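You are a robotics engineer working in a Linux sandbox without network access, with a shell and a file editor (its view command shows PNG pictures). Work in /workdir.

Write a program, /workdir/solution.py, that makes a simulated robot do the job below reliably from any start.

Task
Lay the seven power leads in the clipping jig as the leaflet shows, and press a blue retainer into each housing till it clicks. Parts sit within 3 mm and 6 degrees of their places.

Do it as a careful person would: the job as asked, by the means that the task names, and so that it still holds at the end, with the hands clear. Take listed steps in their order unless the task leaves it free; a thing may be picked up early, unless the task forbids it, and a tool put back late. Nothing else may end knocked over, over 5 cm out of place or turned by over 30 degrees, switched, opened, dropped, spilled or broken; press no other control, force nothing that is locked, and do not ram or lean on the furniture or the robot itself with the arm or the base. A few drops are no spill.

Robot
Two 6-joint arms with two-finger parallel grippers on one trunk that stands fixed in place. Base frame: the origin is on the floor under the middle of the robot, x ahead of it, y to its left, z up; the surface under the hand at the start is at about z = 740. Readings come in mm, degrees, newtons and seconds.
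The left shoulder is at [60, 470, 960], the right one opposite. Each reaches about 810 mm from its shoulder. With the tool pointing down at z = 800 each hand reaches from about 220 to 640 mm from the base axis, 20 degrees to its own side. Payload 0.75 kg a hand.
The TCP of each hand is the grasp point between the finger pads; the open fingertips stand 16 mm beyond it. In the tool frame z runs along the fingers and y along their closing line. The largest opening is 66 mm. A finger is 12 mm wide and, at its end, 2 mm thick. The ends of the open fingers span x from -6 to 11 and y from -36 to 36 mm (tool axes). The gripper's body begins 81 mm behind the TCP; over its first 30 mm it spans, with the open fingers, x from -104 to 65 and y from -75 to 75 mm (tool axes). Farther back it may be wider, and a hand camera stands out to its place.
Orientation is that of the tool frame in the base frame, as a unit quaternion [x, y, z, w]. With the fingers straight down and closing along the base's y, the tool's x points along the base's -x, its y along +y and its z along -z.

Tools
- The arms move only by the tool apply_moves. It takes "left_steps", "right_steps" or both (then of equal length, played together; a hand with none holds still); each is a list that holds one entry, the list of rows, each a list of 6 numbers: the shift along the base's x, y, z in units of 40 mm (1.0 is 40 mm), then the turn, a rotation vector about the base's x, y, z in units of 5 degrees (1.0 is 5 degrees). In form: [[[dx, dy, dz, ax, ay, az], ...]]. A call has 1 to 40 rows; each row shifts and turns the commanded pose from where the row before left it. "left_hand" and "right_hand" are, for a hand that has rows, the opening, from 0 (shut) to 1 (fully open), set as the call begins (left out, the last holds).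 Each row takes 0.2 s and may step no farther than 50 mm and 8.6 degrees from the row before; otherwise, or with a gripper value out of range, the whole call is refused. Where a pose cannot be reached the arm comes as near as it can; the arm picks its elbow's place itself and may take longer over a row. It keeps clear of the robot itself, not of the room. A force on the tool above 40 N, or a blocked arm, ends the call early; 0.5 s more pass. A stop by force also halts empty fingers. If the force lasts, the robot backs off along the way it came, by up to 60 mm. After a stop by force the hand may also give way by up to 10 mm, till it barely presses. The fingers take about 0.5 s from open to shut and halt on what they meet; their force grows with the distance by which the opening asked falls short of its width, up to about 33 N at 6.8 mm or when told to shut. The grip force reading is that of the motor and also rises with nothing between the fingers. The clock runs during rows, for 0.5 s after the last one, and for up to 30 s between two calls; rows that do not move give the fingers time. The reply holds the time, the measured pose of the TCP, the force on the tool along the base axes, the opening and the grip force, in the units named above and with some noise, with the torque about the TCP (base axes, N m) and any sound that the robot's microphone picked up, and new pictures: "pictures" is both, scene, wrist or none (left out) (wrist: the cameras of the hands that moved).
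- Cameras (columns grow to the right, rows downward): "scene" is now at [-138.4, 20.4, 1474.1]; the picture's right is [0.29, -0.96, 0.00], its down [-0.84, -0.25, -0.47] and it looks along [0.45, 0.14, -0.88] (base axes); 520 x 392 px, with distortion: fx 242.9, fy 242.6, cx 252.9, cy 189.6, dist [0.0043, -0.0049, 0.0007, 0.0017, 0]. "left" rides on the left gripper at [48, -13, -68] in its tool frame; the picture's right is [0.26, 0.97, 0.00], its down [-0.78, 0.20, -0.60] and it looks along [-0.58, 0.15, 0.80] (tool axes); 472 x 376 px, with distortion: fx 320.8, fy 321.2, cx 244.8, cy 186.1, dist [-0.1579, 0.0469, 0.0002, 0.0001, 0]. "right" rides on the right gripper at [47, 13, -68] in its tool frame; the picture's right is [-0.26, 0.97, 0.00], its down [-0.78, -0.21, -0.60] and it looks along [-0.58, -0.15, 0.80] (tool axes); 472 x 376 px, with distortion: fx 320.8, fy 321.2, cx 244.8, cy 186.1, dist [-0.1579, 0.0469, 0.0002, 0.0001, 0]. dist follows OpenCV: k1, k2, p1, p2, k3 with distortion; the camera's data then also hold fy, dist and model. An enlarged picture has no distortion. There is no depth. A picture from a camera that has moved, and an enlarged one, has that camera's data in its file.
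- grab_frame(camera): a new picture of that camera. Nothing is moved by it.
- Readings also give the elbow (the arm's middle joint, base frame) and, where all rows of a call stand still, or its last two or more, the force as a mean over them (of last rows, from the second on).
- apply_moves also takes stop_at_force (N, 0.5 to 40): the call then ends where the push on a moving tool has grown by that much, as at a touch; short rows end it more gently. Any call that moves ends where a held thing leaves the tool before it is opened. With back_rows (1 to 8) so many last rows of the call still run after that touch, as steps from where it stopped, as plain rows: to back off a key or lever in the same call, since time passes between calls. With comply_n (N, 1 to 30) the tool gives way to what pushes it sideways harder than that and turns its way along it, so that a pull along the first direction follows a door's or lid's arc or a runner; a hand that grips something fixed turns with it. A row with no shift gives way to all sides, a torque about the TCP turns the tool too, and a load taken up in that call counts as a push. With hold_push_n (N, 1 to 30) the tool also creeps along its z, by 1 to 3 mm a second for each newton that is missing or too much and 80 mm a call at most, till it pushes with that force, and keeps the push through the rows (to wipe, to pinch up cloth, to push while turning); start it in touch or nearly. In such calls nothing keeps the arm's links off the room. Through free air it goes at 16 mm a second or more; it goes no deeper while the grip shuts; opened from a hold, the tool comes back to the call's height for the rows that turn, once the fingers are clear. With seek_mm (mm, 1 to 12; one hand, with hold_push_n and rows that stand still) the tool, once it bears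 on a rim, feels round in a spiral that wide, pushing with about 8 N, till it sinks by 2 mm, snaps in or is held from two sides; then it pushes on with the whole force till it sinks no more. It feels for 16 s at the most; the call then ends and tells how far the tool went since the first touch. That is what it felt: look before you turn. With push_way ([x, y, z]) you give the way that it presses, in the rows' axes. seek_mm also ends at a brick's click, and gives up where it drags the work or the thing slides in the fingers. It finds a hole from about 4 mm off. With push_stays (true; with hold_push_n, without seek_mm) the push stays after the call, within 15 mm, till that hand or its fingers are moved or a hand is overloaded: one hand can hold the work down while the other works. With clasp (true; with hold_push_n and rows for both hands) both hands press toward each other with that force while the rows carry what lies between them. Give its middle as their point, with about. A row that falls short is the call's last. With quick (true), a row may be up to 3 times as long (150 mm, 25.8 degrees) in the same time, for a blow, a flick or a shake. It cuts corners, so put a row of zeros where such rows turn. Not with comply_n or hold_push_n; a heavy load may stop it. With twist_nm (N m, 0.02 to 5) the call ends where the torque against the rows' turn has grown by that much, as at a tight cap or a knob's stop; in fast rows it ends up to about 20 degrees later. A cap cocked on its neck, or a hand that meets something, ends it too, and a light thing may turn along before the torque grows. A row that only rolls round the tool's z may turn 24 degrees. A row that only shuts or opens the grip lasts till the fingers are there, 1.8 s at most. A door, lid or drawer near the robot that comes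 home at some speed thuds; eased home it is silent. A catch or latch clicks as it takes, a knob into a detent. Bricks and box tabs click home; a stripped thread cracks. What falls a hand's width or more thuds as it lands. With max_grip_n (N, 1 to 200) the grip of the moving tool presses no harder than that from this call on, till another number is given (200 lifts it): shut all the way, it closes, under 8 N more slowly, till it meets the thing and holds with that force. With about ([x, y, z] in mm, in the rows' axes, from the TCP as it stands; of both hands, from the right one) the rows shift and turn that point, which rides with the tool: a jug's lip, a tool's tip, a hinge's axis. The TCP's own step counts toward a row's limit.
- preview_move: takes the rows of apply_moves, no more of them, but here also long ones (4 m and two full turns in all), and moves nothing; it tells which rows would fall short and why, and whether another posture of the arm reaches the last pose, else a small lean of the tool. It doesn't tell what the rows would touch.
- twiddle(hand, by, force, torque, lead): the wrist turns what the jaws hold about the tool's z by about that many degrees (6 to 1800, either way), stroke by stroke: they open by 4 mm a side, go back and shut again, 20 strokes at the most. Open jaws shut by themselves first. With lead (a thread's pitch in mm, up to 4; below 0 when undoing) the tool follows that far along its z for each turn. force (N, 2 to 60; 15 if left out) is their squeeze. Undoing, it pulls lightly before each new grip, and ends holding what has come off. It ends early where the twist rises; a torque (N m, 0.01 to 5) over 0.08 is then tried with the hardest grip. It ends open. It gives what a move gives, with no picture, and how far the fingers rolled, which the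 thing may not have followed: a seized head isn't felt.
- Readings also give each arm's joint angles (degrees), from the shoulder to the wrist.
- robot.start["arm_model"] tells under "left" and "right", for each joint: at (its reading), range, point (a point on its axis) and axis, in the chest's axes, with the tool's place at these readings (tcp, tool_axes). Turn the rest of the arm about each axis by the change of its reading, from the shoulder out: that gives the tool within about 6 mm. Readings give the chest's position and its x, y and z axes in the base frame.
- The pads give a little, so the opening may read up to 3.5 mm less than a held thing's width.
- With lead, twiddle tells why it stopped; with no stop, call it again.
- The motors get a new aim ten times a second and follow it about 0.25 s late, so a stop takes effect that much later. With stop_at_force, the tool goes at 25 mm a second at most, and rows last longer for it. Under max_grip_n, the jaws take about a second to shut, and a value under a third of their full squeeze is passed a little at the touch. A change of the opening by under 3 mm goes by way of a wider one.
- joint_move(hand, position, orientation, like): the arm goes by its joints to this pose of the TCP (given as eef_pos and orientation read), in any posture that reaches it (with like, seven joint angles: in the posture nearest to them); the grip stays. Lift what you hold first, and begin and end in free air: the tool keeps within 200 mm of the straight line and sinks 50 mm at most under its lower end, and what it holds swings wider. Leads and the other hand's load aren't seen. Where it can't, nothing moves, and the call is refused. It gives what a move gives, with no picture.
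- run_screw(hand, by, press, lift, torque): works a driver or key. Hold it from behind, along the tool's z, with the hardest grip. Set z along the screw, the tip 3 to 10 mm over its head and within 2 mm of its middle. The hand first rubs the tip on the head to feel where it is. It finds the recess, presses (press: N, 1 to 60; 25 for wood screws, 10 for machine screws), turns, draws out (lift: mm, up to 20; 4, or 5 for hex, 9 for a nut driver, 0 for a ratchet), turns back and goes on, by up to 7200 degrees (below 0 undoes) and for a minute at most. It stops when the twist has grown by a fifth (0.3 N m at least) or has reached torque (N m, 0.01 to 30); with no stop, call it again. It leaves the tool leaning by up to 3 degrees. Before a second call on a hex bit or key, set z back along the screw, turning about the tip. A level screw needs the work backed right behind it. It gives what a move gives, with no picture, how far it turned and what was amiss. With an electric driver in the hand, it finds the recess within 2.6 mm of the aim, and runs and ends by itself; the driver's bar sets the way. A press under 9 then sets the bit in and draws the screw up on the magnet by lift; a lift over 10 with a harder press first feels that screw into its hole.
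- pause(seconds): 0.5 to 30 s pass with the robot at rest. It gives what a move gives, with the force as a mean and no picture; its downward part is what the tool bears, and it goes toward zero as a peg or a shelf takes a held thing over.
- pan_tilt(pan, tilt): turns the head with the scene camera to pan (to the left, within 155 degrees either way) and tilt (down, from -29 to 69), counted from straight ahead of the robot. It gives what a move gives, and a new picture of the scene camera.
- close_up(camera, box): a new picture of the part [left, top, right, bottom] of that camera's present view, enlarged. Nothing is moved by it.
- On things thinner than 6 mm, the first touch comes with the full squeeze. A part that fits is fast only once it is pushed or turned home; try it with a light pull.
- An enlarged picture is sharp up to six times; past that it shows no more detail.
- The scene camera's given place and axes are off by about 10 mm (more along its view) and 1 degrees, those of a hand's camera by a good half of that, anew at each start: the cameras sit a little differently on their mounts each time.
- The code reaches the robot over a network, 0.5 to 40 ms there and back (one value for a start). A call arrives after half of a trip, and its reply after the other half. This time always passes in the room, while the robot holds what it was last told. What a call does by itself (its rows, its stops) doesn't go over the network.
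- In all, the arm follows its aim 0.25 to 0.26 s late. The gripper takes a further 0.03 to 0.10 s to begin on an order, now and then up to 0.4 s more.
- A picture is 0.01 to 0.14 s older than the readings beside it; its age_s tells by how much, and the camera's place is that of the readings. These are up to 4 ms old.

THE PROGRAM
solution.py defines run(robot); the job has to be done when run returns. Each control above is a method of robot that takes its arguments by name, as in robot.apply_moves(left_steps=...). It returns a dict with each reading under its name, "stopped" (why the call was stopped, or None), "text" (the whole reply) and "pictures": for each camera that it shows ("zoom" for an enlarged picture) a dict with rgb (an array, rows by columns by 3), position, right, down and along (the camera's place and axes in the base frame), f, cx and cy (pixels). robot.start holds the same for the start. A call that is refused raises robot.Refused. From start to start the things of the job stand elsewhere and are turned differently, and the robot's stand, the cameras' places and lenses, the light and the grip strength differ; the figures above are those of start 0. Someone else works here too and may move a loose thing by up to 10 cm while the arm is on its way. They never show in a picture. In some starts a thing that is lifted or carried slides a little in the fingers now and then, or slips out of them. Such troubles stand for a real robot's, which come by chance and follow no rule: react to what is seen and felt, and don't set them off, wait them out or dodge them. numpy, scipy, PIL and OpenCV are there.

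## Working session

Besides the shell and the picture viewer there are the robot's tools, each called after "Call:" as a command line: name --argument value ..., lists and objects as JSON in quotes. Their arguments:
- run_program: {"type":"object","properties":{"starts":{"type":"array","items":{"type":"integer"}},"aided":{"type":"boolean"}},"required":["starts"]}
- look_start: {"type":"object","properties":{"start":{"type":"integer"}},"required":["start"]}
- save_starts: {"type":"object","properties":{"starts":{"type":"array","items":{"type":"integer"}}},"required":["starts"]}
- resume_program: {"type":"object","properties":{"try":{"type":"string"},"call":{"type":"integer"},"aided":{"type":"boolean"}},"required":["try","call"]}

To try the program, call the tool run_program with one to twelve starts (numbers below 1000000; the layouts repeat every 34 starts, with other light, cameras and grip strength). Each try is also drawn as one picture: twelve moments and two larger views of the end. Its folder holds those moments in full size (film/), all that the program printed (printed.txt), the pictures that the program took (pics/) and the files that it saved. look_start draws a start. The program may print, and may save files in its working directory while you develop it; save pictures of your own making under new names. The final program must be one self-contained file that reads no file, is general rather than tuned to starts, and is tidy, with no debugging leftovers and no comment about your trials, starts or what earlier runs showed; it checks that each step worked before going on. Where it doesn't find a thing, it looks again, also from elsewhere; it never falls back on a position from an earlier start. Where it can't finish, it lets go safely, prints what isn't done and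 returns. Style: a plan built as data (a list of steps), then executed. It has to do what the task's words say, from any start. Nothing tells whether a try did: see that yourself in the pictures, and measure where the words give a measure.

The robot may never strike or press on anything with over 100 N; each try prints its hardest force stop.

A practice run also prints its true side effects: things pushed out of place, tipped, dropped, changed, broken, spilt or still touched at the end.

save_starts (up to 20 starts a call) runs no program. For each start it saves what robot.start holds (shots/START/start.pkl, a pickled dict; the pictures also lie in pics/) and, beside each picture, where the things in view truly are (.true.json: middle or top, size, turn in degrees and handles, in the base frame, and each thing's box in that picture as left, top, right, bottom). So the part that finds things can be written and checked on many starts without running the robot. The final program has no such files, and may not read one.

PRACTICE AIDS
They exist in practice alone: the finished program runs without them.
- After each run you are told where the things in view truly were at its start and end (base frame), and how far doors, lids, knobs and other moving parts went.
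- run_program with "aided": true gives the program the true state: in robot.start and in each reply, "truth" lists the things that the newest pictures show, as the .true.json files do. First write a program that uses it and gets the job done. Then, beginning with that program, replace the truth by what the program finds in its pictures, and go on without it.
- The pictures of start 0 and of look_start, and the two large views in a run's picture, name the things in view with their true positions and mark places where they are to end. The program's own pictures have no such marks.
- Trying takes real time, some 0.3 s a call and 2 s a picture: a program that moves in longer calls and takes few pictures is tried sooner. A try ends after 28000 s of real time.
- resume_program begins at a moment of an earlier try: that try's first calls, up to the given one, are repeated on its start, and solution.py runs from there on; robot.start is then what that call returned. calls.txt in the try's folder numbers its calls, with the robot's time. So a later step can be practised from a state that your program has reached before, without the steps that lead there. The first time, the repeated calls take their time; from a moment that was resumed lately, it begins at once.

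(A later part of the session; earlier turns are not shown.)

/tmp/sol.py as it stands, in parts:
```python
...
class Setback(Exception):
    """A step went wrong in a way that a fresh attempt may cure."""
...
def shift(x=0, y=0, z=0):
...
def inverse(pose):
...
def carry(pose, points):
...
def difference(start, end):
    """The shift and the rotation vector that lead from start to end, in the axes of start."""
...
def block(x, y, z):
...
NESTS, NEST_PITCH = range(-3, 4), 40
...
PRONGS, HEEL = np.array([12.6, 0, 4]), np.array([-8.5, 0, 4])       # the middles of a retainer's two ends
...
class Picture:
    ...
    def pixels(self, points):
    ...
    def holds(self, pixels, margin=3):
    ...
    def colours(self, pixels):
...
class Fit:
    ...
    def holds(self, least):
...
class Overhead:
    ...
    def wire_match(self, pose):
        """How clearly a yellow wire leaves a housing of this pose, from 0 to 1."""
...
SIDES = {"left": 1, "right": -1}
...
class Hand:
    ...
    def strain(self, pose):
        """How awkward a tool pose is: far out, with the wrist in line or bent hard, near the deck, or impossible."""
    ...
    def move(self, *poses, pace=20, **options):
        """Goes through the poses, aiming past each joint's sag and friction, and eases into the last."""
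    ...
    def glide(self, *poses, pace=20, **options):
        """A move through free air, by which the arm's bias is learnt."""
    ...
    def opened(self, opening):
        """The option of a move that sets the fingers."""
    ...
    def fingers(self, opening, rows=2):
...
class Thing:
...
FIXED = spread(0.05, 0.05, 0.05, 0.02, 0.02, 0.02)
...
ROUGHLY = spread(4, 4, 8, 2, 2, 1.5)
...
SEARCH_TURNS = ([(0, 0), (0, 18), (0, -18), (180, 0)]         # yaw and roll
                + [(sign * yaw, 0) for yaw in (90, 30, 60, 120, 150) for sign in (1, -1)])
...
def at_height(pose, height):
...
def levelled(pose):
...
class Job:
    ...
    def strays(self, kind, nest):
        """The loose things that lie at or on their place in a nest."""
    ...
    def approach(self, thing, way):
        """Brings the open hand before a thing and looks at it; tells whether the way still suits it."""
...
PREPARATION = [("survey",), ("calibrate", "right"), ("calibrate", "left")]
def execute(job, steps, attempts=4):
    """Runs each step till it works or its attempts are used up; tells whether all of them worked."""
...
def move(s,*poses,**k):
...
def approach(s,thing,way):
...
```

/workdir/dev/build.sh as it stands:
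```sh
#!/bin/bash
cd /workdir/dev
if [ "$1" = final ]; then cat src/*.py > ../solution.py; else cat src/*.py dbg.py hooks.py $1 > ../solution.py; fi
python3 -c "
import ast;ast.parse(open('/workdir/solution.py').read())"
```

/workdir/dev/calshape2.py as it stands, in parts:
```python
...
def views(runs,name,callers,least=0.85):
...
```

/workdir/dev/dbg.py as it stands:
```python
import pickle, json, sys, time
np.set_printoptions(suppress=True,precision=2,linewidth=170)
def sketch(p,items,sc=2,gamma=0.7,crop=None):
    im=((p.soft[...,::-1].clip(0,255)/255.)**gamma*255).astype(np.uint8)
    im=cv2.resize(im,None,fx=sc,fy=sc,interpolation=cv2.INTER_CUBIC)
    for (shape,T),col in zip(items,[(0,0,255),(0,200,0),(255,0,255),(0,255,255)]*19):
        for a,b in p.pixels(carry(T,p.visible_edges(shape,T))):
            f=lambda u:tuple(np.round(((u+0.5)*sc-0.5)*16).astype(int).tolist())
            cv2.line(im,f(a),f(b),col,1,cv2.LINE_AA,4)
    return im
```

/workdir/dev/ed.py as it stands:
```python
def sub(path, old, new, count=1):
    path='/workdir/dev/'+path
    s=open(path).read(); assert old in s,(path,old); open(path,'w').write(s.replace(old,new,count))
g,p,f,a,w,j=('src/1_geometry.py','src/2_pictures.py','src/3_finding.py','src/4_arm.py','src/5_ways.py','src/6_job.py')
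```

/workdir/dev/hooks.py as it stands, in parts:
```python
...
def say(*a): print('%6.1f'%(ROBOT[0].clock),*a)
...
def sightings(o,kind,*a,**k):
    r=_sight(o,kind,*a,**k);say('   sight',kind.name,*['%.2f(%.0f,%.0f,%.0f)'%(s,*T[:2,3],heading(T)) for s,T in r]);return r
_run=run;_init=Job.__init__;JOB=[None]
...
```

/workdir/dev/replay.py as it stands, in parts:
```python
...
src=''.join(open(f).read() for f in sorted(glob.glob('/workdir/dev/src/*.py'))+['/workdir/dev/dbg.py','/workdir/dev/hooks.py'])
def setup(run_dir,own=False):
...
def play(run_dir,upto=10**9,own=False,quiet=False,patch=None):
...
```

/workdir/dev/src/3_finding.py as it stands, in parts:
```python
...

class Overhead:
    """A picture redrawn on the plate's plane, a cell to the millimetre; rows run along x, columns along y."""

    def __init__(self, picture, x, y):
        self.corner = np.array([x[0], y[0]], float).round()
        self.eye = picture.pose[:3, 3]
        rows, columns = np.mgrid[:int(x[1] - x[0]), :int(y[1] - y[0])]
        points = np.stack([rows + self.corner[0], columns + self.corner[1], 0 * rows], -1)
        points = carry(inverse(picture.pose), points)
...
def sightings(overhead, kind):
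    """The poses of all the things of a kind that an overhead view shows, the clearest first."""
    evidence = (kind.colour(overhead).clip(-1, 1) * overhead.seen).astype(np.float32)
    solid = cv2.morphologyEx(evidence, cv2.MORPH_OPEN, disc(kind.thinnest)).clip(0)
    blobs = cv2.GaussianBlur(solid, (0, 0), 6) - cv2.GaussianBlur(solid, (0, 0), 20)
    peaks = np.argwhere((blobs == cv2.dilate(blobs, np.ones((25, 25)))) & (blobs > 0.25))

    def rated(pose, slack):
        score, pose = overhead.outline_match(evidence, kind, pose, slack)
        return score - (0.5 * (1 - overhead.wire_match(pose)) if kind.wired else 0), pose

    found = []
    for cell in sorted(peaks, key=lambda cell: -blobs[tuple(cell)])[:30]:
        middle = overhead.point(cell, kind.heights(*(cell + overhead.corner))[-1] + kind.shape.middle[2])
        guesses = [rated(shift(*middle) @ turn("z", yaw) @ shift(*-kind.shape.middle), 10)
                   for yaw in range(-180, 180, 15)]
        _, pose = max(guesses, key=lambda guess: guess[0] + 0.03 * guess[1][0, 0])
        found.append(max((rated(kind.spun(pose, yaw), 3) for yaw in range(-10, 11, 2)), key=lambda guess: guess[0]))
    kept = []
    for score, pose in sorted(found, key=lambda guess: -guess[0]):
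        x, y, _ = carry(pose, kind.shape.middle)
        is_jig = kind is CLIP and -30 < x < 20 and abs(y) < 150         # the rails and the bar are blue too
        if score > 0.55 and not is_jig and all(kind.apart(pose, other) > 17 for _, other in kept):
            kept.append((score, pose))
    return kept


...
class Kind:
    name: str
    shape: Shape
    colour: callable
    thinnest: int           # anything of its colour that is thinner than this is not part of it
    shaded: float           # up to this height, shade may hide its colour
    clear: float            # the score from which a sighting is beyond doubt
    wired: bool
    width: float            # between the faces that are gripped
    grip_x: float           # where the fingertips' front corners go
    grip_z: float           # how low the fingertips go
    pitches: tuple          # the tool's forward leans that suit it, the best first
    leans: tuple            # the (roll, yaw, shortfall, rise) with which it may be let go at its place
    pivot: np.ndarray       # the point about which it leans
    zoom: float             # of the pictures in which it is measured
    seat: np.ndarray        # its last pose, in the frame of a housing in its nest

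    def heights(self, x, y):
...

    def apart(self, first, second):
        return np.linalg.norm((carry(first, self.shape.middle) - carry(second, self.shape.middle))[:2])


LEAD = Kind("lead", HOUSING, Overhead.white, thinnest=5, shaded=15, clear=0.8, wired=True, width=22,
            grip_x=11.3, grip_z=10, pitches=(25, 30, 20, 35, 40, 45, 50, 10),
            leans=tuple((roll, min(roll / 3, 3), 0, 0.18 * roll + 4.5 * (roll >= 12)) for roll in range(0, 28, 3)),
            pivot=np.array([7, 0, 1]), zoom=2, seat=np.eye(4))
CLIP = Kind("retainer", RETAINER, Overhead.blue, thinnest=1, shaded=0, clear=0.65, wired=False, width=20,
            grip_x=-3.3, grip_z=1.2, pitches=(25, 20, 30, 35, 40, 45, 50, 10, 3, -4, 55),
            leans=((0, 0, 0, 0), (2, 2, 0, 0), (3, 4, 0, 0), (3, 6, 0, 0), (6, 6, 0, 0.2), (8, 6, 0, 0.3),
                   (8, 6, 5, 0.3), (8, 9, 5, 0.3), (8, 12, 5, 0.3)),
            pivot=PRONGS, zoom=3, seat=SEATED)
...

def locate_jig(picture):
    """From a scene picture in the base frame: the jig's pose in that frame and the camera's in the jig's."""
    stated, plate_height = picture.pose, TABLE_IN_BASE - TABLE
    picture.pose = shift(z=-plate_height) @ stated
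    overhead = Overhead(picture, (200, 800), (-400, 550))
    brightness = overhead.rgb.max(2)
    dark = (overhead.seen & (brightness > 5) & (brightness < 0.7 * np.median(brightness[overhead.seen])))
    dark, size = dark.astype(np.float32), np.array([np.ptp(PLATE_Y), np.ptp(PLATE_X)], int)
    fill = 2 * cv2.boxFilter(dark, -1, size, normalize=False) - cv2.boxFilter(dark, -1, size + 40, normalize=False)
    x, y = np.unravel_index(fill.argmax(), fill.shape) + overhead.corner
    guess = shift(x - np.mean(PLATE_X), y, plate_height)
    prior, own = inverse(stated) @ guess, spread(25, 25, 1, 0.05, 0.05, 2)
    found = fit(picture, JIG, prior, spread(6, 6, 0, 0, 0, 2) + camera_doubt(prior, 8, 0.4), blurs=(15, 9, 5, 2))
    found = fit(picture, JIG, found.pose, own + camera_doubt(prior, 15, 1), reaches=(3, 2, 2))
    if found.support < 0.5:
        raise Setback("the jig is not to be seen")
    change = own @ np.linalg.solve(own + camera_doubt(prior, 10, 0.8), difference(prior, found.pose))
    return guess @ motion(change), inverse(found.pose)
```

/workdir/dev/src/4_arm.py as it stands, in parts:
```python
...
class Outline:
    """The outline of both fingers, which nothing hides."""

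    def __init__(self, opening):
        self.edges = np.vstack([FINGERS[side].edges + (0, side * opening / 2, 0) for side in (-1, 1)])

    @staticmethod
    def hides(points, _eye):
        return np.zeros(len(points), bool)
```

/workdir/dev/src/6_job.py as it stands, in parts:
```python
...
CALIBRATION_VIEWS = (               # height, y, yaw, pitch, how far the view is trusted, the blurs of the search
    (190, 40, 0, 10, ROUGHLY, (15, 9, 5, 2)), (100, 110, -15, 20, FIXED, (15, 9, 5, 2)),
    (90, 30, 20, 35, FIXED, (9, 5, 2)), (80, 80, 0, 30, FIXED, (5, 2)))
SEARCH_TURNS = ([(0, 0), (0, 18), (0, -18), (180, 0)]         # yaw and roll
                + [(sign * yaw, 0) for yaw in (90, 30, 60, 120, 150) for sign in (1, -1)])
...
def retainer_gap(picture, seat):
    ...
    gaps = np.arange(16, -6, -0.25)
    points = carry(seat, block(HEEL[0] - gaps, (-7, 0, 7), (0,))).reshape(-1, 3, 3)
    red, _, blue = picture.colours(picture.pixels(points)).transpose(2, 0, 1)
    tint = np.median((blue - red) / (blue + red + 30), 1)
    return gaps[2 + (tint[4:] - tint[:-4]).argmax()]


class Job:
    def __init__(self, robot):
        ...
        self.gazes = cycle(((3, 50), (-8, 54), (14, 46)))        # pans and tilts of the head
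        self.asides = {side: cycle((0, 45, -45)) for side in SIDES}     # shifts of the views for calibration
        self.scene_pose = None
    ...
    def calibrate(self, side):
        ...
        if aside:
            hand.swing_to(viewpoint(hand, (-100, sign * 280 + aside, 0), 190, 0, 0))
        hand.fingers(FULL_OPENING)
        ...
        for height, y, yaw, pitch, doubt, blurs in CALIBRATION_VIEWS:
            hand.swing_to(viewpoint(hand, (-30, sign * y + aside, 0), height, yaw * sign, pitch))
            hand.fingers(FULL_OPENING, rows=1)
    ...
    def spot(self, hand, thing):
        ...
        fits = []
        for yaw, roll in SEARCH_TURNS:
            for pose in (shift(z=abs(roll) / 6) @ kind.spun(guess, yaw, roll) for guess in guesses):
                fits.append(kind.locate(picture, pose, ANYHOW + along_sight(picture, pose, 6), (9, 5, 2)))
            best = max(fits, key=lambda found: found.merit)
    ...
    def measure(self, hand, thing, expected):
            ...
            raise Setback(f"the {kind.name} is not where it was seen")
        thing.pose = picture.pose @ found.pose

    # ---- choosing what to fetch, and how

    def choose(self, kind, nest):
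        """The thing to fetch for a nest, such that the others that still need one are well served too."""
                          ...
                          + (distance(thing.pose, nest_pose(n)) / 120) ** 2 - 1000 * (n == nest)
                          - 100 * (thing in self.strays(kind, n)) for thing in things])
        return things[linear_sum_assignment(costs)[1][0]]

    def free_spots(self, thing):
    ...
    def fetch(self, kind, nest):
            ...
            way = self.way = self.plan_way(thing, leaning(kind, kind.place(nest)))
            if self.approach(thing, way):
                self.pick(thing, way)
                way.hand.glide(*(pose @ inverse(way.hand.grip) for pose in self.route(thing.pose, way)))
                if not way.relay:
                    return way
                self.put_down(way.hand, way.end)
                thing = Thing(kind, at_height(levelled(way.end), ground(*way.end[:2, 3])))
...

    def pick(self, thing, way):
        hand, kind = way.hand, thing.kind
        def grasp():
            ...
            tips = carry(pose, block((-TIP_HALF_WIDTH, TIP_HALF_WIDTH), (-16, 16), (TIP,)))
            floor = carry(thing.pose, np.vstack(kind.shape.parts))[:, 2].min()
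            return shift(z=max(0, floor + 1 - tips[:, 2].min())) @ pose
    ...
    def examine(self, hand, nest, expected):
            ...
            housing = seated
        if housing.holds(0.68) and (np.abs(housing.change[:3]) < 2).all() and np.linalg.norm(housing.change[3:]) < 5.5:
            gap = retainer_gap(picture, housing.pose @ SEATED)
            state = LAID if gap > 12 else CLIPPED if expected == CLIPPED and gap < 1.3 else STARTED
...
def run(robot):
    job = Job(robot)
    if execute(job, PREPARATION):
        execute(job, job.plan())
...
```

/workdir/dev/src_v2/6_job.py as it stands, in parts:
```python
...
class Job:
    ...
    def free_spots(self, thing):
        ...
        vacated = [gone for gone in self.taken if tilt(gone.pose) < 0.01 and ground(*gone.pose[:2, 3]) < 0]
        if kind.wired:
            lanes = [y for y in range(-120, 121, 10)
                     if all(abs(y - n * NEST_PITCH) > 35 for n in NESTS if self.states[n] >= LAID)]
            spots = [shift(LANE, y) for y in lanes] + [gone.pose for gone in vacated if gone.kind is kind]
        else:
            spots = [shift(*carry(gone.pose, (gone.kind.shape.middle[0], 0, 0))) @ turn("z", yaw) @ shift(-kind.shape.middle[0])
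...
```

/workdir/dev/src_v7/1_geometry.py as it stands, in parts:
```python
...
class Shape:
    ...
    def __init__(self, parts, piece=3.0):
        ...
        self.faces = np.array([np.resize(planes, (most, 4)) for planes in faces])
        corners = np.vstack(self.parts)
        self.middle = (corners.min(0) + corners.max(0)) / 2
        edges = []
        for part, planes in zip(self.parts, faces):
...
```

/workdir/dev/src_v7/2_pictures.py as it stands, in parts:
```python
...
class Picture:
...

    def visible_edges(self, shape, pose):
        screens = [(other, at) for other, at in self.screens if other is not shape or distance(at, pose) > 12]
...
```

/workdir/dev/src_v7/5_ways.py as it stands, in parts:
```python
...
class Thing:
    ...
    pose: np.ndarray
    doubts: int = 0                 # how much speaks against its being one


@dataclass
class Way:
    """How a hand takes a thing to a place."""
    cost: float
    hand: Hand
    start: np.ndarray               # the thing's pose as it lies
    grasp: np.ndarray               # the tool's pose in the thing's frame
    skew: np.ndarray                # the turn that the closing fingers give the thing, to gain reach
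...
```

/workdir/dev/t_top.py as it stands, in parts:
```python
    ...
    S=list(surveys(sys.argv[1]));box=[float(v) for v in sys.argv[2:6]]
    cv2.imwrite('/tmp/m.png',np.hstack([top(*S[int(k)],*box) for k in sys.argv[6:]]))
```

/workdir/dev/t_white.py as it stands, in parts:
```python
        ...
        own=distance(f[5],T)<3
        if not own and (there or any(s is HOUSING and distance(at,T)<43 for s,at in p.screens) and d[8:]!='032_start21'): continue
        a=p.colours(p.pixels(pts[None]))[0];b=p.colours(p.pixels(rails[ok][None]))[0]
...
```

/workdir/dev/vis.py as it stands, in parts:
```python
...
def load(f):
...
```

```bash
cd /workdir/dev; cat > t_cal2.py <<'E'
from replay import *
import numpy as np
np.set_printoptions(suppress=True,precision=1,linewidth=190)
keep=[]
def patch(g):
    f0=g['_fit']
    def f(p,s,prior,doubt,*a,**k):
        keep.append((p,s,prior,doubt,a,k));return f0(p,s,prior,doubt,*a,**k)
    g['_fit']=f;g['f0']=f0
g,job,log=play('../runs/032_start22',56,quiet=True,patch=patch)
rng0=np.random.default_rng
for n in (14,19,24):
    p,s,prior,doubt,a,k=keep[n-1];print(n,a,'sd',np.sqrt(np.diag(doubt)))
    for blurs in ((15,9,5,2),(9,5,2)):
      out=[]
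      for seed in range(6):
        np.random.default_rng=lambda _:rng0(seed)
        r=g['f0'](p,s,prior,doubt,blurs);out.append('%.2f %s'%(r.support,r.change[:3]))
      print(blurs,*out)
E
python3 t_cal2.py
```

```text
calibrate: the left hand's camera does not show the jig where it should be
calibrate: the left hand's camera does not show the jig where it should be
14 ((15, 9, 5, 2),) sd [7.54 5.9  7.18 1.27 1.15 1.48]
(15, 9, 5, 2) 0.54 [ 0.28 -5.48 -9.43] 0.48 [-1.7  -6.13 -7.04] 0.48 [-1.45 -6.   -7.21] 0.54 [ 0.34 -5.52 -9.54] 0.62 [-3.13 -6.14 -5.63] 0.49 [-1.94 -6.13 -6.84]
(9, 5, 2) 0.61 [-2.99 -6.12 -5.86] 0.53 [  1.62  -5.87 -10.59] 0.54 [ 0.21 -5.45 -9.3 ] 0.56 [-2.71 -6.11 -5.96] 0.54 [ 0.22 -5.46 -9.31] 0.48 [-1.54 -6.12 -7.29]
19 ((15, 9, 5, 2),) sd [7.97 6.25 7.25 1.19 1.23 1.48]
(15, 9, 5, 2) 0.64 [-4.41 -7.07 -0.5 ] 0.71 [-6.72 -7.18 -1.99] 0.71 [-6.7  -7.19 -2.02] 0.71 [-6.75 -7.21 -1.95] 0.71 [-6.71 -7.25 -1.98] 0.72 [-6.69 -7.19 -1.92]
(9, 5, 2) 0.71 [-6.7  -7.28 -2.  ] 0.72 [-6.71 -7.18 -1.98] 0.63 [-4.36 -7.05 -0.56] 0.63 [-4.39 -7.12 -0.44] 0.72 [-6.73 -7.27 -1.99] 0.72 [-6.7  -7.22 -1.92]
24 ((15, 9, 5, 2),) sd [7.22 5.75 7.01 1.33 1.08 1.49]
(15, 9, 5, 2) 0.78 [-5.78 -5.82 -2.07] 0.72 [-4.85 -5.72 -2.62] 0.79 [-5.79 -5.82 -2.08] 0.51 [ 0.1  -4.87 -6.28] 0.78 [-5.78 -5.81 -2.09] 0.51 [ 0.06 -4.88 -6.3 ]
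(9, 5, 2) 0.53 [ 0.26 -4.85 -6.38] 0.79 [-5.81 -5.82 -2.06] 0.78 [-5.81 -5.82 -2.05] 0.48 [ 1.34 -4.74 -7.14] 0.78 [-5.79 -5.82 -2.07] 0.78 [-5.67 -5.8  -2.1 ]
```

```bash
cd /workdir/dev; cat > e1.py <<'E'
from ed import *
# colour of the bar
sub(p,"""    def visible_edges(self, shape, pose):""","""    def tints(self, points):
        \"\"\"How much bluer than red the picture is at rows of points; the median of each row.\"\"\"
        red, _, blue = self.colours(self.pixels(points)).transpose(2, 0, 1)
        return np.median((blue - red) / (blue + red + 30), 1)

    def visible_edges(self, shape, pose):""")
sub(j,"""    points = carry(seat, block(HEEL[0] - gaps, (-7, 0, 7), (0,))).reshape(-1, 3, 3)
    red, _, blue = picture.colours(picture.pixels(points)).transpose(2, 0, 1)
    tint = np.median((blue - red) / (blue + red + 30), 1)
    return gaps[2 + (tint[4:] - tint[:-4]).argmax()]
""","""    tints = picture.tints(carry(seat, block(HEEL[0] - gaps, (-7, 0, 7), (0,))).reshape(-1, 3, 3))
    return gaps[2 + (tints[4:] - tints[:-4]).argmax()]


def shows_bar(picture, nest):
    \"\"\"Whether the blue stop bar is in view through a nest: by their edges alone, its rails may pass for a housing.\"\"\"
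    points = carry(inverse(picture.pose), block((0,), nest * NEST_PITCH + np.array([-5, 0, 5]), (7,)))
    return picture.tints(points[None])[0] > 0.13
""")
sub(j,"""        if housing.holds(0.68) and (np.abs(housing.change[:3]) < 2).all() and np.linalg.norm(housing.change[3:]) < 5.5:
""","""        in_place = (np.abs(housing.change[:3]) < 2).all() and np.linalg.norm(housing.change[3:]) < 5.5
        if housing.holds(0.68) and in_place and not shows_bar(picture, nest):
""")
# crossed wires
sub(w,"""    doubts: int = 0                 # how much speaks against its being one
""","""    doubts: int = 0                 # how much speaks against its being one
    roll: int = 0                   # by how much it has tumbled; its pose is the one that it would have upright

    def would_drag(self, other):
        \"\"\"Whether its wires cross another lead, nearer to that one's housing than to its own.\"\"\"
        spine = block(range(-120, 31, 5), (0,), (0,))
        gaps = np.linalg.norm(carry(self.pose, spine)[:, None] - carry(other.pose, spine), axis=2)
        own, others = np.unravel_index(gaps.argmin(), gaps.shape)
        return self.kind.wired and gaps.min() < 15 and own < others
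""")
sub(j,"""                          - 100 * (thing in self.strays(kind, n)) for thing in things])
""","""                          - 100 * (thing in self.strays(kind, n)) for thing in things])
        costs[0] = [cost + 200 * any(map(thing.would_drag, things)) for cost, thing in zip(costs[0], things)]
""")
# calibration
sub(j,"""    (190, 40, 0, 10, ROUGHLY, (15, 9, 5, 2)), (100, 110, -15, 20, FIXED, (15, 9, 5, 2)),
    (90, 30, 20, 35, FIXED, (9, 5, 2)), (80, 80, 0, 30, FIXED, (5, 2)))
""","""    (190, 40, 0, 10, ROUGHLY, (15, 9, 5, 2)), (125, 35, 5, 20, FIXED, (15, 9, 5, 2)),
    (90, 30, 20, 35, FIXED, (9, 5, 2)), (100, 110, -15, 20, FIXED, (9, 5, 2)), (80, 80, 0, 30, FIXED, (5, 2)))
""")
sub(j,"cycle((0, 45, -45)) for side in SIDES}     # shifts","cycle((0, -45, 25)) for side in SIDES}     # shifts")
sub(j,"(-100, sign * 280 + aside, 0)","(-100, sign * (280 + aside), 0)")
sub(j,"(-30, sign * y + aside, 0)","(-30, sign * (y + aside), 0)")
sub(j,"    if execute(job, PREPARATION):","    if execute(job, PREPARATION, attempts=7):")
# tumbled things
sub(f,"""    wired: bool
""","""    wired: bool
    tumbles: tuple          # the rolls at which it may come to lie
""")
sub(f,"""clear=0.8, wired=True, width=22,
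            grip_x=11.3,""","""clear=0.8, wired=True, tumbles=(90, -90, 180),
            width=22, grip_x=11.3,""")
sub(f,"""clear=0.65, wired=False, width=20,
            grip_x=-3.3,""","""clear=0.65, wired=False, tumbles=(90,),
            width=20, grip_x=-3.3,""")
sub(j,"""        for yaw, roll in SEARCH_TURNS:
            for pose in (shift(z=abs(roll) / 6) @ kind.spun(guess, yaw, roll) for guess in guesses):
""","""        for yaw, roll in SEARCH_TURNS + list(product((0, 25, -25, 180), kind.tumbles)):
            for pose in (kind.laid(guess, yaw, roll) for guess in guesses):
""")
sub(f,"""    def apart(self, first, second):""","""    def laid(self, pose, yaw, roll):
        \"\"\"Spun, and raised till its lowest corner is as high as before.\"\"\"
        spun = self.spun(pose, yaw, roll)
        before, after = (carry(at, self.shape.corners)[:, 2].min() for at in (pose, spun))
        return shift(z=before - after) @ spun

    def apart(self, first, second):""")
sub(g,"""        corners = np.vstack(self.parts)
        self.middle = (corners.min(0) + corners.max(0)) / 2
""","""        self.corners = np.vstack(self.parts)
        self.middle = (self.corners.min(0) + self.corners.max(0)) / 2
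""")
sub(j,"carry(thing.pose, np.vstack(kind.shape.parts))[:, 2].min()","carry(thing.pose, kind.shape.corners)[:, 2].min()")
sub(j,"""        thing.pose = picture.pose @ found.pose

""","""        pose = picture.pose @ found.pose
        thing.roll = 90 * round(np.degrees(np.arctan2(pose[2, 1], pose[2, 2])) / 90)
        thing.pose = kind.laid(pose, 0, -thing.roll)

""")
sub(j,"""            if self.approach(thing, way):
                self.pick(thing, way)
""","""            if self.approach(thing, way):
                if thing.roll:
                    self.topple(thing, way)
                    raise Setback(f"the {kind.name} had to be turned over")
                self.pick(thing, way)
""")
sub(j,"""    def pick(self, thing, way):""","""    @staticmethod
    def topple(thing, way):
        \"\"\"Pushes a tumbled thing over by its upper edge, with the inside of one finger.\"\"\"
        hand, kind, side = way.hand, thing.kind, -np.sign(thing.roll)
        _, edge, top = (carry(kind.laid(np.eye(4), 0, thing.roll), kind.shape.corners) * (1, side, 1)).max(0)

        def tool(push, z):
            return levelled(thing.pose) @ shift(0, side * (edge - 20 - push), top + z - kind.grip_z) @ way.grasp

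        hand.glide(tool(-4, 10), pace=10, **hand.opened(40))
        hand.glide(tool(-4, -4), pace=4)
        hand.move(tool(20, -4), tool(20, 25), pace=3)

    def pick(self, thing, way):""")
E
python3 e1.py; awk 'length>120{print FILENAME": "FNR": "length}' src/*.py; ./build.sh; python3 - <<'E'
from replay import *
import json,cv2,numpy as np,re
src2=src.replace('score > 0.55 and','score > 0.2 and');import replay;replay.src=src2
g=setup('');g['ROBOT'][0]=type('R',(),{'clock':0,'n':0});g['say']=lambda *a:None
def pic(f):
    j=json.load(open(f[:-4]+'.json'));j['rgb']=cv2.imread(f)[...,::-1];return j
for run,ks in (('031_start21',(0,1,2)),('032_start21',(1,)),('031_start20',(0,)),('031_start25',(0,)),('030_start109',(0,)),('030_start114',(0,)),('030_start102',(0,))):
    files=sorted(glob.glob(f'../runs/{run}/pics/*.png'),key=lambda f:int(os.path.basename(f).split('_')[0]))
    sc=[i for i,f in enumerate(files) if f.endswith('scene.png')][2:]
    p=g['stitch']([pic(f) for f in files[sc[0]+1:sc[0]+7]]);_,pose=g['locate_jig'](p)
    for k in ks:
        p=g['stitch']([pic(f) for f in files[sc[k]+1:sc[k]+7]]);p.pose=pose
        r=g['_sight'](g['Overhead'](p,(-380,270),(-450,450)),g['LEAD'])
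        print(run,k,*['%.2f(%.0f,%.0f,%.0f)'%(s,*T[:2,3],g['heading'](T)) for s,T in r if s<0.8])
        if run=='031_start21' and k==2:
            import t_top;cv2.imwrite('/tmp/m.png',t_top.top(g,p,-300,-80,-300,-80).astype(np.uint8))
E
```

```text
031_start21 0 0.46(-122,398,0) 0.26(210,255,-96) 0.25(116,58,77) 0.24(140,226,17) 0.22(145,-178,13) 0.21(102,120,-2) 0.20(-174,364,4)
031_start21 1 0.52(-167,-178,62) 0.45(-122,398,0) 0.25(205,220,81) 0.25(115,58,75) 0.24(140,226,17) 0.21(145,-178,13) 0.21(102,120,-2)
031_start21 2 0.53(-167,-178,62) 0.47(-122,398,0) 0.25(205,220,81) 0.25(115,59,75) 0.25(140,226,17) 0.22(145,-178,13) 0.21(-174,363,7) 0.20(102,120,-2)
032_start21 1 0.60(-172,-162,22) 0.46(-122,398,0) 0.26(115,59,75) 0.25(205,220,81) 0.24(140,226,17) 0.21(145,-178,13) 0.20(102,121,-6)
031_start20 0 0.42(-125,395,6) 0.24(145,94,15) 0.20(137,-313,13) 0.20(-177,360,9)
031_start25 0 0.44(-123,395,4) 0.24(139,-141,-90) 0.23(135,79,66) 0.21(179,244,13)
030_start109 0 0.45(-123,396,2) 0.30(223,52,4) 0.25(168,267,15) 0.23(130,103,68) 0.22(151,-140,11)
030_start114 0 0.43(-123,397,4) 0.22(160,326,15) 0.21(114,162,64) 0.20(115,-82,15) 0.20(-175,362,9)
030_start102 0 0.56(-96,381,125) 0.27(59,-146,71) 0.23(220,234,49) 0.23(138,118,51) 0.21(-176,361,13)
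```

View /tmp/m.png

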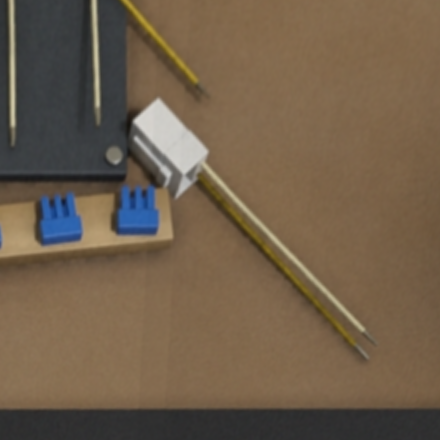

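```bash
cd /workdir/dev; grep -n 'def topple\|def would_drag\|def shows_bar\|def laid\|def tints\|attempts=7\|score > ' src/*.py; diff <(cat src_v7/*.py) <(cat src/*.py) | grep -c '^[<>]'; cat x_slip.py
```

```text
src/2_pictures.py:45:    def tints(self, points):
src/3_finding.py:93:        if score > 0.55 and not is_jig and all(kind.apart(pose, other) > 17 for _, other in kept):
src/3_finding.py:134:    def laid(self, pose, yaw, roll):
src/5_ways.py:15:    def would_drag(self, other):
src/6_job.py:46:def shows_bar(picture, nest):
src/6_job.py:263:    def topple(thing, way):
src/6_job.py:526:    if execute(job, PREPARATION, attempts=7):
100
RNG=[None];DROPS=[0]
_glide=Hand.glide
def glide(s,*poses,**k):
    if RNG[0] is None: RNG[0]=np.random.default_rng(int(abs(s.robot.start['left_eef_pos'][0])*10))
    r=RNG[0];caller=sys._getframe(1).f_code.co_name
    chance={'fetch':0.6,'insert':0.12}.get(caller,0)*(s.load is CLIP)
    if s.holding and r.random()<chance and DROPS[0]<10:
        DROPS[0]+=1
        i=r.choice([1,2,2,2]) if len(poses)>1 else 0
        a=poses[i-1] if i else s.pose
        _glide(s,*poses[:i],between(a,poses[i],r.uniform(0.15,1)),**k)
        say('!! DROP',caller,s.load.name,difference(np.eye(4),s.pose@s.grip).round())
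        s.fingers(s.load.width+3,rows=3);s.fingers(0,rows=3)
        raise Setback('slip')
    _glide(s,*poses,**k)
Hand.glide=glide
```

```bash
cd /workdir/dev; cat > e1.py <<'E'
from ed import *
sub(f,"""        return score - (0.5 * (1 - overhead.wire_match(pose)) if kind.wired else 0), pose
""","""        if kind.wired:
            tumbled = max(overhead.wire_match(kind.laid(pose, 0, roll)) for roll in kind.tumbles)
            score -= 0.5 * (1 - max(overhead.wire_match(pose), 0.7 * tumbled))
        return score, pose
""")
E
python3 e1.py; cat > t_score.py <<'E'
from replay import *
import json,cv2,numpy as np,re,replay,time
replay.src=src.replace('score > 0.55 and','score > 0.35 and')
g=setup('');g['ROBOT'][0]=type('R',(),{'clock':0,'n':0});g['say']=lambda *a:None
def pic(f):
    j=json.load(open(f[:-4]+'.json'));j['rgb']=cv2.imread(f)[...,::-1];return j
for run,ks in [('031_start21',(0,1)),('032_start21',(1,))]+[(os.path.basename(d),(0,)) for d in sorted(glob.glob('../runs/03[01]_*'))]:
    files=sorted(glob.glob(f'../runs/{run}/pics/*.png'),key=lambda f:int(os.path.basename(f).split('_')[0]))
    sc=[i for i,f in enumerate(files) if f.endswith('scene.png')][2:]
    p=g['stitch']([pic(f) for f in files[sc[0]+1:sc[0]+7]]);_,pose=g['locate_jig'](p)
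    for k in ks:
        p=g['stitch']([pic(f) for f in files[sc[k]+1:sc[k]+7]]);p.pose=pose;t=time.time()
        r=g['_sight'](g['Overhead'](p,(-380,270),(-450,450)),g['LEAD'])
        T=[g['Thing'](g['LEAD'],T) for s,T in r if s>=0.8]
        print(run,k,len(T),'%.1fs'%(time.time()-t),*['%.2f(%.0f,%.0f,%.0f)'%(s,*T[:2,3],g['heading'](T)) for s,T in r if s<0.88],'pinned',[t.pose[:2,3].round().tolist() for t in T if any(map(t.would_drag,T))])
E
python3 t_score.py
```

```text
031_start21 0 7 1.5s 0.46(-122,398,0) pinned [[-86.0, -324.0]]
031_start21 1 6 1.4s 0.87(-36,-120,0) 0.59(-171,-173,38) 0.45(-122,398,0) pinned []
032_start21 1 6 1.4s 0.86(-37,-121,0) 0.69(-174,-157,7) 0.46(-122,398,0) pinned []
030_start102 0 7 1.5s 0.56(-96,381,125) pinned []
030_start103 0 7 1.3s 0.43(-123,396,2) pinned []
030_start104 0 7 1.4s 0.67(-88,394,173) pinned [[16.0, 176.0]]
030_start105 0 7 1.4s 0.45(-122,398,0) pinned []
030_start106 0 7 1.1s 0.44(-122,398,0) pinned []
030_start107 0 7 1.3s 0.46(-123,396,4) pinned []
030_start108 0 7 1.3s 0.44(-125,394,4) pinned []
030_start109 0 7 1.1s 0.45(-123,396,2) pinned []
030_start111 0 7 1.3s 0.44(-123,396,2) pinned []
030_start112 0 7 1.2s 0.42(-125,396,4) pinned []
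030_start113 0 7 1.3s pinned []
030_start114 0 7 1.3s 0.43(-123,397,4) pinned []
031_start20 0 7 1.3s 0.42(-125,396,2) pinned []
031_start21 0 7 1.4s 0.46(-122,398,0) pinned [[-86.0, -324.0]]
031_start22 0 7 1.4s 0.49(-95,381,135) pinned []
031_start23 0 7 1.3s 0.44(-125,396,2) pinned []
031_start24 0 7 1.3s 0.45(-125,395,4) pinned []
031_start25 0 7 1.3s 0.44(-123,395,4) pinned []
031_start26 0 7 1.3s 0.45(-125,396,4) pinned []
```

```bash
cd /workdir/dev; sed -i 's/score > 0.55 and not is_jig/score > 0.5 and not is_jig/' src/3_finding.py; cat >> hooks.py <<'E'
_top=Job.topple
def topple(thing,way):
    say('!! topple',thing.kind.name,thing.roll,difference(np.eye(4),thing.pose).round(),'call',ROBOT[0].n);_top(thing,way)
Job.topple=staticmethod(topple)
E
cat > x_tumble.py <<'E'
Thing.would_drag=lambda s,o:False
RNG=[None];DROPS={LEAD:0,CLIP:0};_pick=Job.pick
def pick(s,thing,way):
    _pick(s,thing,way);hand=way.hand;kind=thing.kind
    if RNG[0] is None: RNG[0]=np.random.default_rng(int(abs(s.robot.start['left_eef_pos'][0])*10))
    r=RNG[0]
    if DROPS[kind]<3 and r.random()<0.55:
        up=at_height(hand.pose@hand.grip,48)
        if kind is CLIP: up=shift(-45)@up
        for roll in r.permutation([-1,1])*(66 if kind is LEAD else 72):
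            tool=kind.spun(up,0,roll)@inverse(hand.grip)
            if hand.strain(tool)<10:
                DROPS[kind]+=1
                hand.move(up@inverse(hand.grip),tool);say('!! DROP',kind.name,roll,difference(np.eye(4),hand.pose@hand.grip).round())
                hand.fingers(60,rows=4);hand.load=None
                hand.move(shift(z=40)@hand.pose@shift(z=-25),shift(z=50)@up@inverse(hand.grip))
                raise Setback('slip')
Job.pick=pick
E
./build.sh x_tumble.py
```

```text
(no output)
```

Call:
run_program --starts '[21,22,26,7]'

```text
start 21: the program ran to its end; ended at 2123 s after 1448 calls; force stops 8, the hardest at 41 N; side effects: none; picture: runs/033_start21/film.png
truly, at the start (base frame, mm): power lead middle [523.0, 240.0, 750.0], turned -83.0 degrees; power lead middle [336.0, 305.0, 750.0], turned -77.0 degrees; power lead middle [494.0, 364.0, 750.0], turned -51.0 degrees; power lead middle [538.0, -150.0, 750.0], turned -89.0 degrees; power lead middle [335.0, -220.0, 751.0], turned -60.0 degrees; power lead middle [493.0, -215.0, 750.0], turned -101.0 degrees; power lead middle [426.0, -280.0, 750.0], turned -107.0 degrees; power lead retainer middle [287.0, 136.0, 754.0], turned -80.0 degrees; power lead retainer middle [291.0, 97.0, 754.0], turned -85.0 degrees; power lead retainer middle [295.0, 57.0, 754.0], turned -81.0 degrees; power lead retainer middle [299.0, 17.0, 754.0], turned -84.0 degrees; power lead retainer middle [304.0, -23.0, 754.0], turned -81.0 degrees; power lead retainer middle [308.0, -63.0, 754.0], turned -82.0 degrees; power lead retainer middle [312.0, -101.0, 754.0], turned -90.0 degrees; retainer rest middle [299.0, 17.0, 745.0], turned -84.0 degrees; pink lead small plug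 middle [351.0, 414.0, 746.0], turned -90.0 degrees
truly, at the end (base frame, mm): power lead middle [477.0, 85.0, 758.0], turned -90.0 degrees; power lead middle [477.0, 125.0, 758.0], turned -90.0 degrees; power lead middle [477.0, 165.0, 758.0], turned -90.0 degrees; power lead middle [548.0, -112.0, 751.0], turned 84.0 degrees; power lead middle [242.0, -266.0, 751.0], turned 113.0 degrees; power lead middle [503.0, -124.0, 751.0], turned -2.0 degrees; power lead middle [477.0, -75.0, 758.0], turned -91.0 degrees; power lead retainer middle [472.0, 165.0, 759.0], turned -90.0 degrees; power lead retainer middle [472.0, 125.0, 758.0], turned -90.0 degrees; power lead retainer middle [472.0, 85.0, 758.0], turned -90.0 degrees; power lead retainer middle [299.0, 17.0, 754.0], turned -84.0 degrees; power lead retainer middle [304.0, -23.0, 754.0], turned -81.0 degrees; power lead retainer middle [308.0, -63.0, 754.0], turned -82.0 degrees; power lead retainer middle [472.0, -75.0, 759.0], turned -91.0 degrees; orange lead small plug middle [351.0, 493.0, 746.0], turned -90.0 degrees; orange test lead middle [298.0, 511.0, 743.0]
================================================================================================================================================================================================================================================================================================================================================================================================================================================================================================================================================================================================================================================================================================================================================================================================================================================================================================================================================================================================================================================================================================================================================================================================================================================================================================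=======================================================================================================================================================================================================================================================================================================================================================================================================================================================================================================================================================================================================================================================================================================================================================================================================================================================================================================================================================================================================================================================================================================================================================================================================================================================
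2123.3 END [3, 0, 0, 0, 3, 3, 3] calls 1448

start 22: the program ran to its end; ended at 1473 s after 1018 calls; force stops 0; side effects: none; picture: runs/033_start22/film.png
truly, at the start (base frame, mm): power lead middle [408.0, 312.0, 750.0], turned -121.0 degrees; power lead middle [539.0, 347.0, 750.0], turned -114.0 degrees; power lead middle [521.0, 439.0, 750.0], turned -120.0 degrees; power lead middle [531.0, -67.0, 750.0], turned -105.0 degrees; power lead middle [373.0, -60.0, 750.0], turned -60.0 degrees; power lead middle [521.0, -124.0, 750.0], turned -107.0 degrees; power lead middle [358.0, -142.0, 750.0], turned -70.0 degrees; power lead retainer middle [275.0, 237.0, 754.0], turned -87.0 degrees; power lead retainer middle [275.0, 197.0, 754.0], turned -91.0 degrees; power lead retainer middle [275.0, 157.0, 754.0], turned -87.0 degrees; power lead retainer middle [274.0, 117.0, 754.0], turned -90.0 degrees; power lead retainer middle [274.0, 77.0, 754.0], turned -87.0 degrees; power lead retainer middle [274.0, 37.0, 754.0], turned -88.0 degrees; power lead retainer middle [274.0, -2.0, 754.0], turned -96.0 degrees; retainer rest middle [274.0, 117.0, 745.0], turned -90.0 degrees; pink lead small plug middle [351.0, 514.0, 746.0], turned -90.0 degrees
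truly, at the end (base frame, mm): power lead middle [477.0, 265.0, 758.0], turned -90.0 degrees; power lead middle [477.0, 225.0, 758.0], turned -90.0 degrees; power lead middle [477.0, 65.0, 758.0], turned -90.0 degrees; power lead middle [477.0, 145.0, 758.0], turned -90.0 degrees; power lead middle [477.0, 185.0, 758.0], turned -90.0 degrees; power lead middle [477.0, 25.0, 758.0], turned -90.0 degrees; power lead middle [477.0, 105.0, 758.0], turned -90.0 degrees; power lead retainer middle [472.0, 185.0, 758.0], turned -90.0 degrees; power lead retainer middle [472.0, 145.0, 758.0], turned -90.0 degrees; power lead retainer middle [472.0, 105.0, 758.0], turned -90.0 degrees; power lead retainer middle [472.0, 65.0, 759.0], turned -90.0 degrees; power lead retainer middle [472.0, 25.0, 758.0], turned -90.0 degrees; pink lead small plug middle [351.0, 514.0, 746.0], turned -90.0 degrees; pink test lead middle [298.0, 532.0, 743.0]; pink lead large plug middle [400.0, 544.0, 747.0], turned -90.0 degrees; orange lead small plug middle [351.0, 593.0, 746.0], turned -90.0 degrees
======================================================================================================================================================================================================================================================================================================================================================================================================================================================================================================================================================================================================================================================================================================================================================================================================================================================================================================================================================================================================================================================================================================================================================================================================================================================================================================================================================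=================================================================================================================================================================================================================================================================================================================================================================================================================================================================================================================================================================================================================================================================================================================================================================================================================================================================================================================================================================================================================================================================================================================================================================================================
1472.8 END [3, 3, 3, 3, 3, 3, 3] calls 1018

start 26: the program ran to its end; ended at 1315 s after 991 calls; force stops 0; side effects: none; picture: runs/033_start26/film.png
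truly, at the start (base frame, mm): power lead middle [586.0, 204.0, 750.0], turned -103.0 degrees; power lead middle [515.0, 269.0, 750.0], turned -76.0 degrees; power lead middle [639.0, 379.0, 750.0], turned -68.0 degrees; power lead middle [619.0, -117.0, 750.0], turned -88.0 degrees; power lead middle [487.0, -145.0, 750.0], turned -87.0 degrees; power lead middle [643.0, -205.0, 750.0], turned -61.0 degrees; power lead middle [510.0, -254.0, 750.0], turned -54.0 degrees; power lead retainer middle [369.0, 133.0, 754.0], turned -82.0 degrees; power lead retainer middle [373.0, 94.0, 754.0], turned -86.0 degrees; power lead retainer middle [376.0, 54.0, 754.0], turned -82.0 degrees; power lead retainer middle [379.0, 15.0, 754.0], turned -85.0 degrees; power lead retainer middle [383.0, -26.0, 754.0], turned -82.0 degrees; power lead retainer middle [386.0, -65.0, 754.0], turned -83.0 degrees; power lead retainer middle [390.0, -104.0, 754.0], turned -91.0 degrees; retainer rest middle [379.0, 15.0, 745.0], turned -85.0 degrees; pink lead small plug middle [451.0, 414.0, 746.0], turned -90.0 degrees
truly, at the end (base frame, mm): power lead middle [577.0, 125.0, 758.0], turned -90.0 degrees; power lead middle [514.0, 207.0, 750.0], turned 91.0 degrees; power lead middle [576.0, 165.0, 758.0], turned -90.0 degrees; power lead middle [577.0, 85.0, 758.0], turned -90.0 degrees; power lead middle [577.0, 45.0, 758.0], turned -90.0 degrees; power lead middle [576.0, -75.0, 758.0], turned -88.0 degrees; power lead middle [577.0, -35.0, 758.0], turned -90.0 degrees; power lead retainer middle [571.0, 165.0, 758.0], turned -90.0 degrees; power lead retainer middle [572.0, 125.0, 759.0], turned -90.0 degrees; power lead retainer middle [572.0, 85.0, 759.0], turned -90.0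 degrees; power lead retainer middle [352.0, -33.0, 744.0], turned 129.0 degrees; power lead retainer middle [572.0, 45.0, 758.0], turned -90.0 degrees; power lead retainer middle [572.0, -35.0, 758.0], turned -90.0 degrees; power lead retainer middle [571.0, -75.0, 758.0], turned -88.0 degrees; orange test lead middle [398.0, 511.0, 743.0]; pink test lead middle [398.0, 432.0, 743.0]
============================================================================================================================================================================================================================================================================================================================================================================================================================================================================================================================================================================================================================================================================================================================================================================================================================================================================================================================================================================================================================================================================================================================================================================================================================================================================================================================================================================================================================================================================================================================================================================================================================================================================================================================================================================================================================================================================================================================================================================================================================================================================================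============================================================================================================================================================================================================================================================================================================================================================================================================================================================
1315.4 END [3, 3, 0, 3, 3, 3, 3] calls 991

start 7: the program ran to its end; ended at 3604 s after 3272 calls; force stops 3, the hardest at 40 N; side effects: none; picture: runs/033_start7/film.png
truly, at the start (base frame, mm): power lead middle [574.0, 158.0, 750.0], turned -127.0 degrees; power lead middle [609.0, 232.0, 750.0], turned -102.0 degrees; power lead middle [528.0, 313.0, 750.0], turned -73.0 degrees; power lead middle [582.0, -191.0, 750.0], turned -104.0 degrees; power lead middle [413.0, -205.0, 750.0], turned -103.0 degrees; power lead middle [661.0, -264.0, 750.0], turned -85.0 degrees; power lead middle [396.0, -290.0, 750.0], turned -94.0 degrees; power lead retainer middle [310.0, 196.0, 754.0], turned -90.0 degrees; power lead retainer middle [308.0, 157.0, 754.0], turned -95.0 degrees; power lead retainer middle [305.0, 117.0, 754.0], turned -91.0 degrees; power lead retainer middle [302.0, 77.0, 754.0], turned -94.0 degrees; power lead retainer middle [299.0, 37.0, 754.0], turned -91.0 degrees; power lead retainer middle [297.0, -3.0, 754.0], turned -92.0 degrees; power lead retainer middle [294.0, -41.0, 754.0], turned -100.0 degrees; retainer rest middle [302.0, 77.0, 745.0], turned -94.0 degrees; pink lead small plug middle [401.0, 364.0, 746.0], turned -90.0 degrees
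truly, at the end (base frame, mm): power lead middle [527.0, 75.0, 758.0], turned -90.0 degrees; power lead middle [527.0, 115.0, 758.0], turned -90.0 degrees; power lead middle [463.0, 405.0, 751.0], turned 54.0 degrees; power lead middle [527.0, 35.0, 758.0], turned -89.0 degrees; power lead middle [523.0, -126.0, 762.0], turned -92.0 degrees; power lead middle [526.0, -45.0, 758.0], turned -89.0 degrees; power lead middle [555.0, -109.0, 777.0], turned -103.0 degrees; power lead retainer middle [522.0, 115.0, 758.0], turned -90.0 degrees; power lead retainer middle [522.0, 75.0, 759.0], turned -90.0 degrees; power lead retainer middle [522.0, 35.0, 759.0], turned -89.0 degrees; power lead retainer middle [521.0, -45.0, 759.0], turned -89.0 degrees; power lead retainer middle [300.0, 47.0, 754.0], turned -91.0 degrees; power lead retainer middle [297.0, 7.0, 754.0], turned -93.0 degrees; power lead retainer middle [294.0, -31.0, 754.0], turned -101.0 degrees; orange test lead middle [348.0, 461.0, 743.0]; green test lead middle [348.0, 540.0, 743.0]
===================================================================================================================================================================================================================================================================================================================================================================================================================================================================================================================================================================================================================================================================================================================================================================================================================================================================================================================================================================================================================================================================================================================================================================================================================================================================================================================================================================================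====================================================================================================================================================================================================================================================================================================================================================================================================================================================================================================================================================================================================================================================================================================================================================================================================================================================================================================================================================================================================================================================================================================================================================================
3603.7 END [0, 0, 0, 0, 3, 3, 3] calls 3272
```

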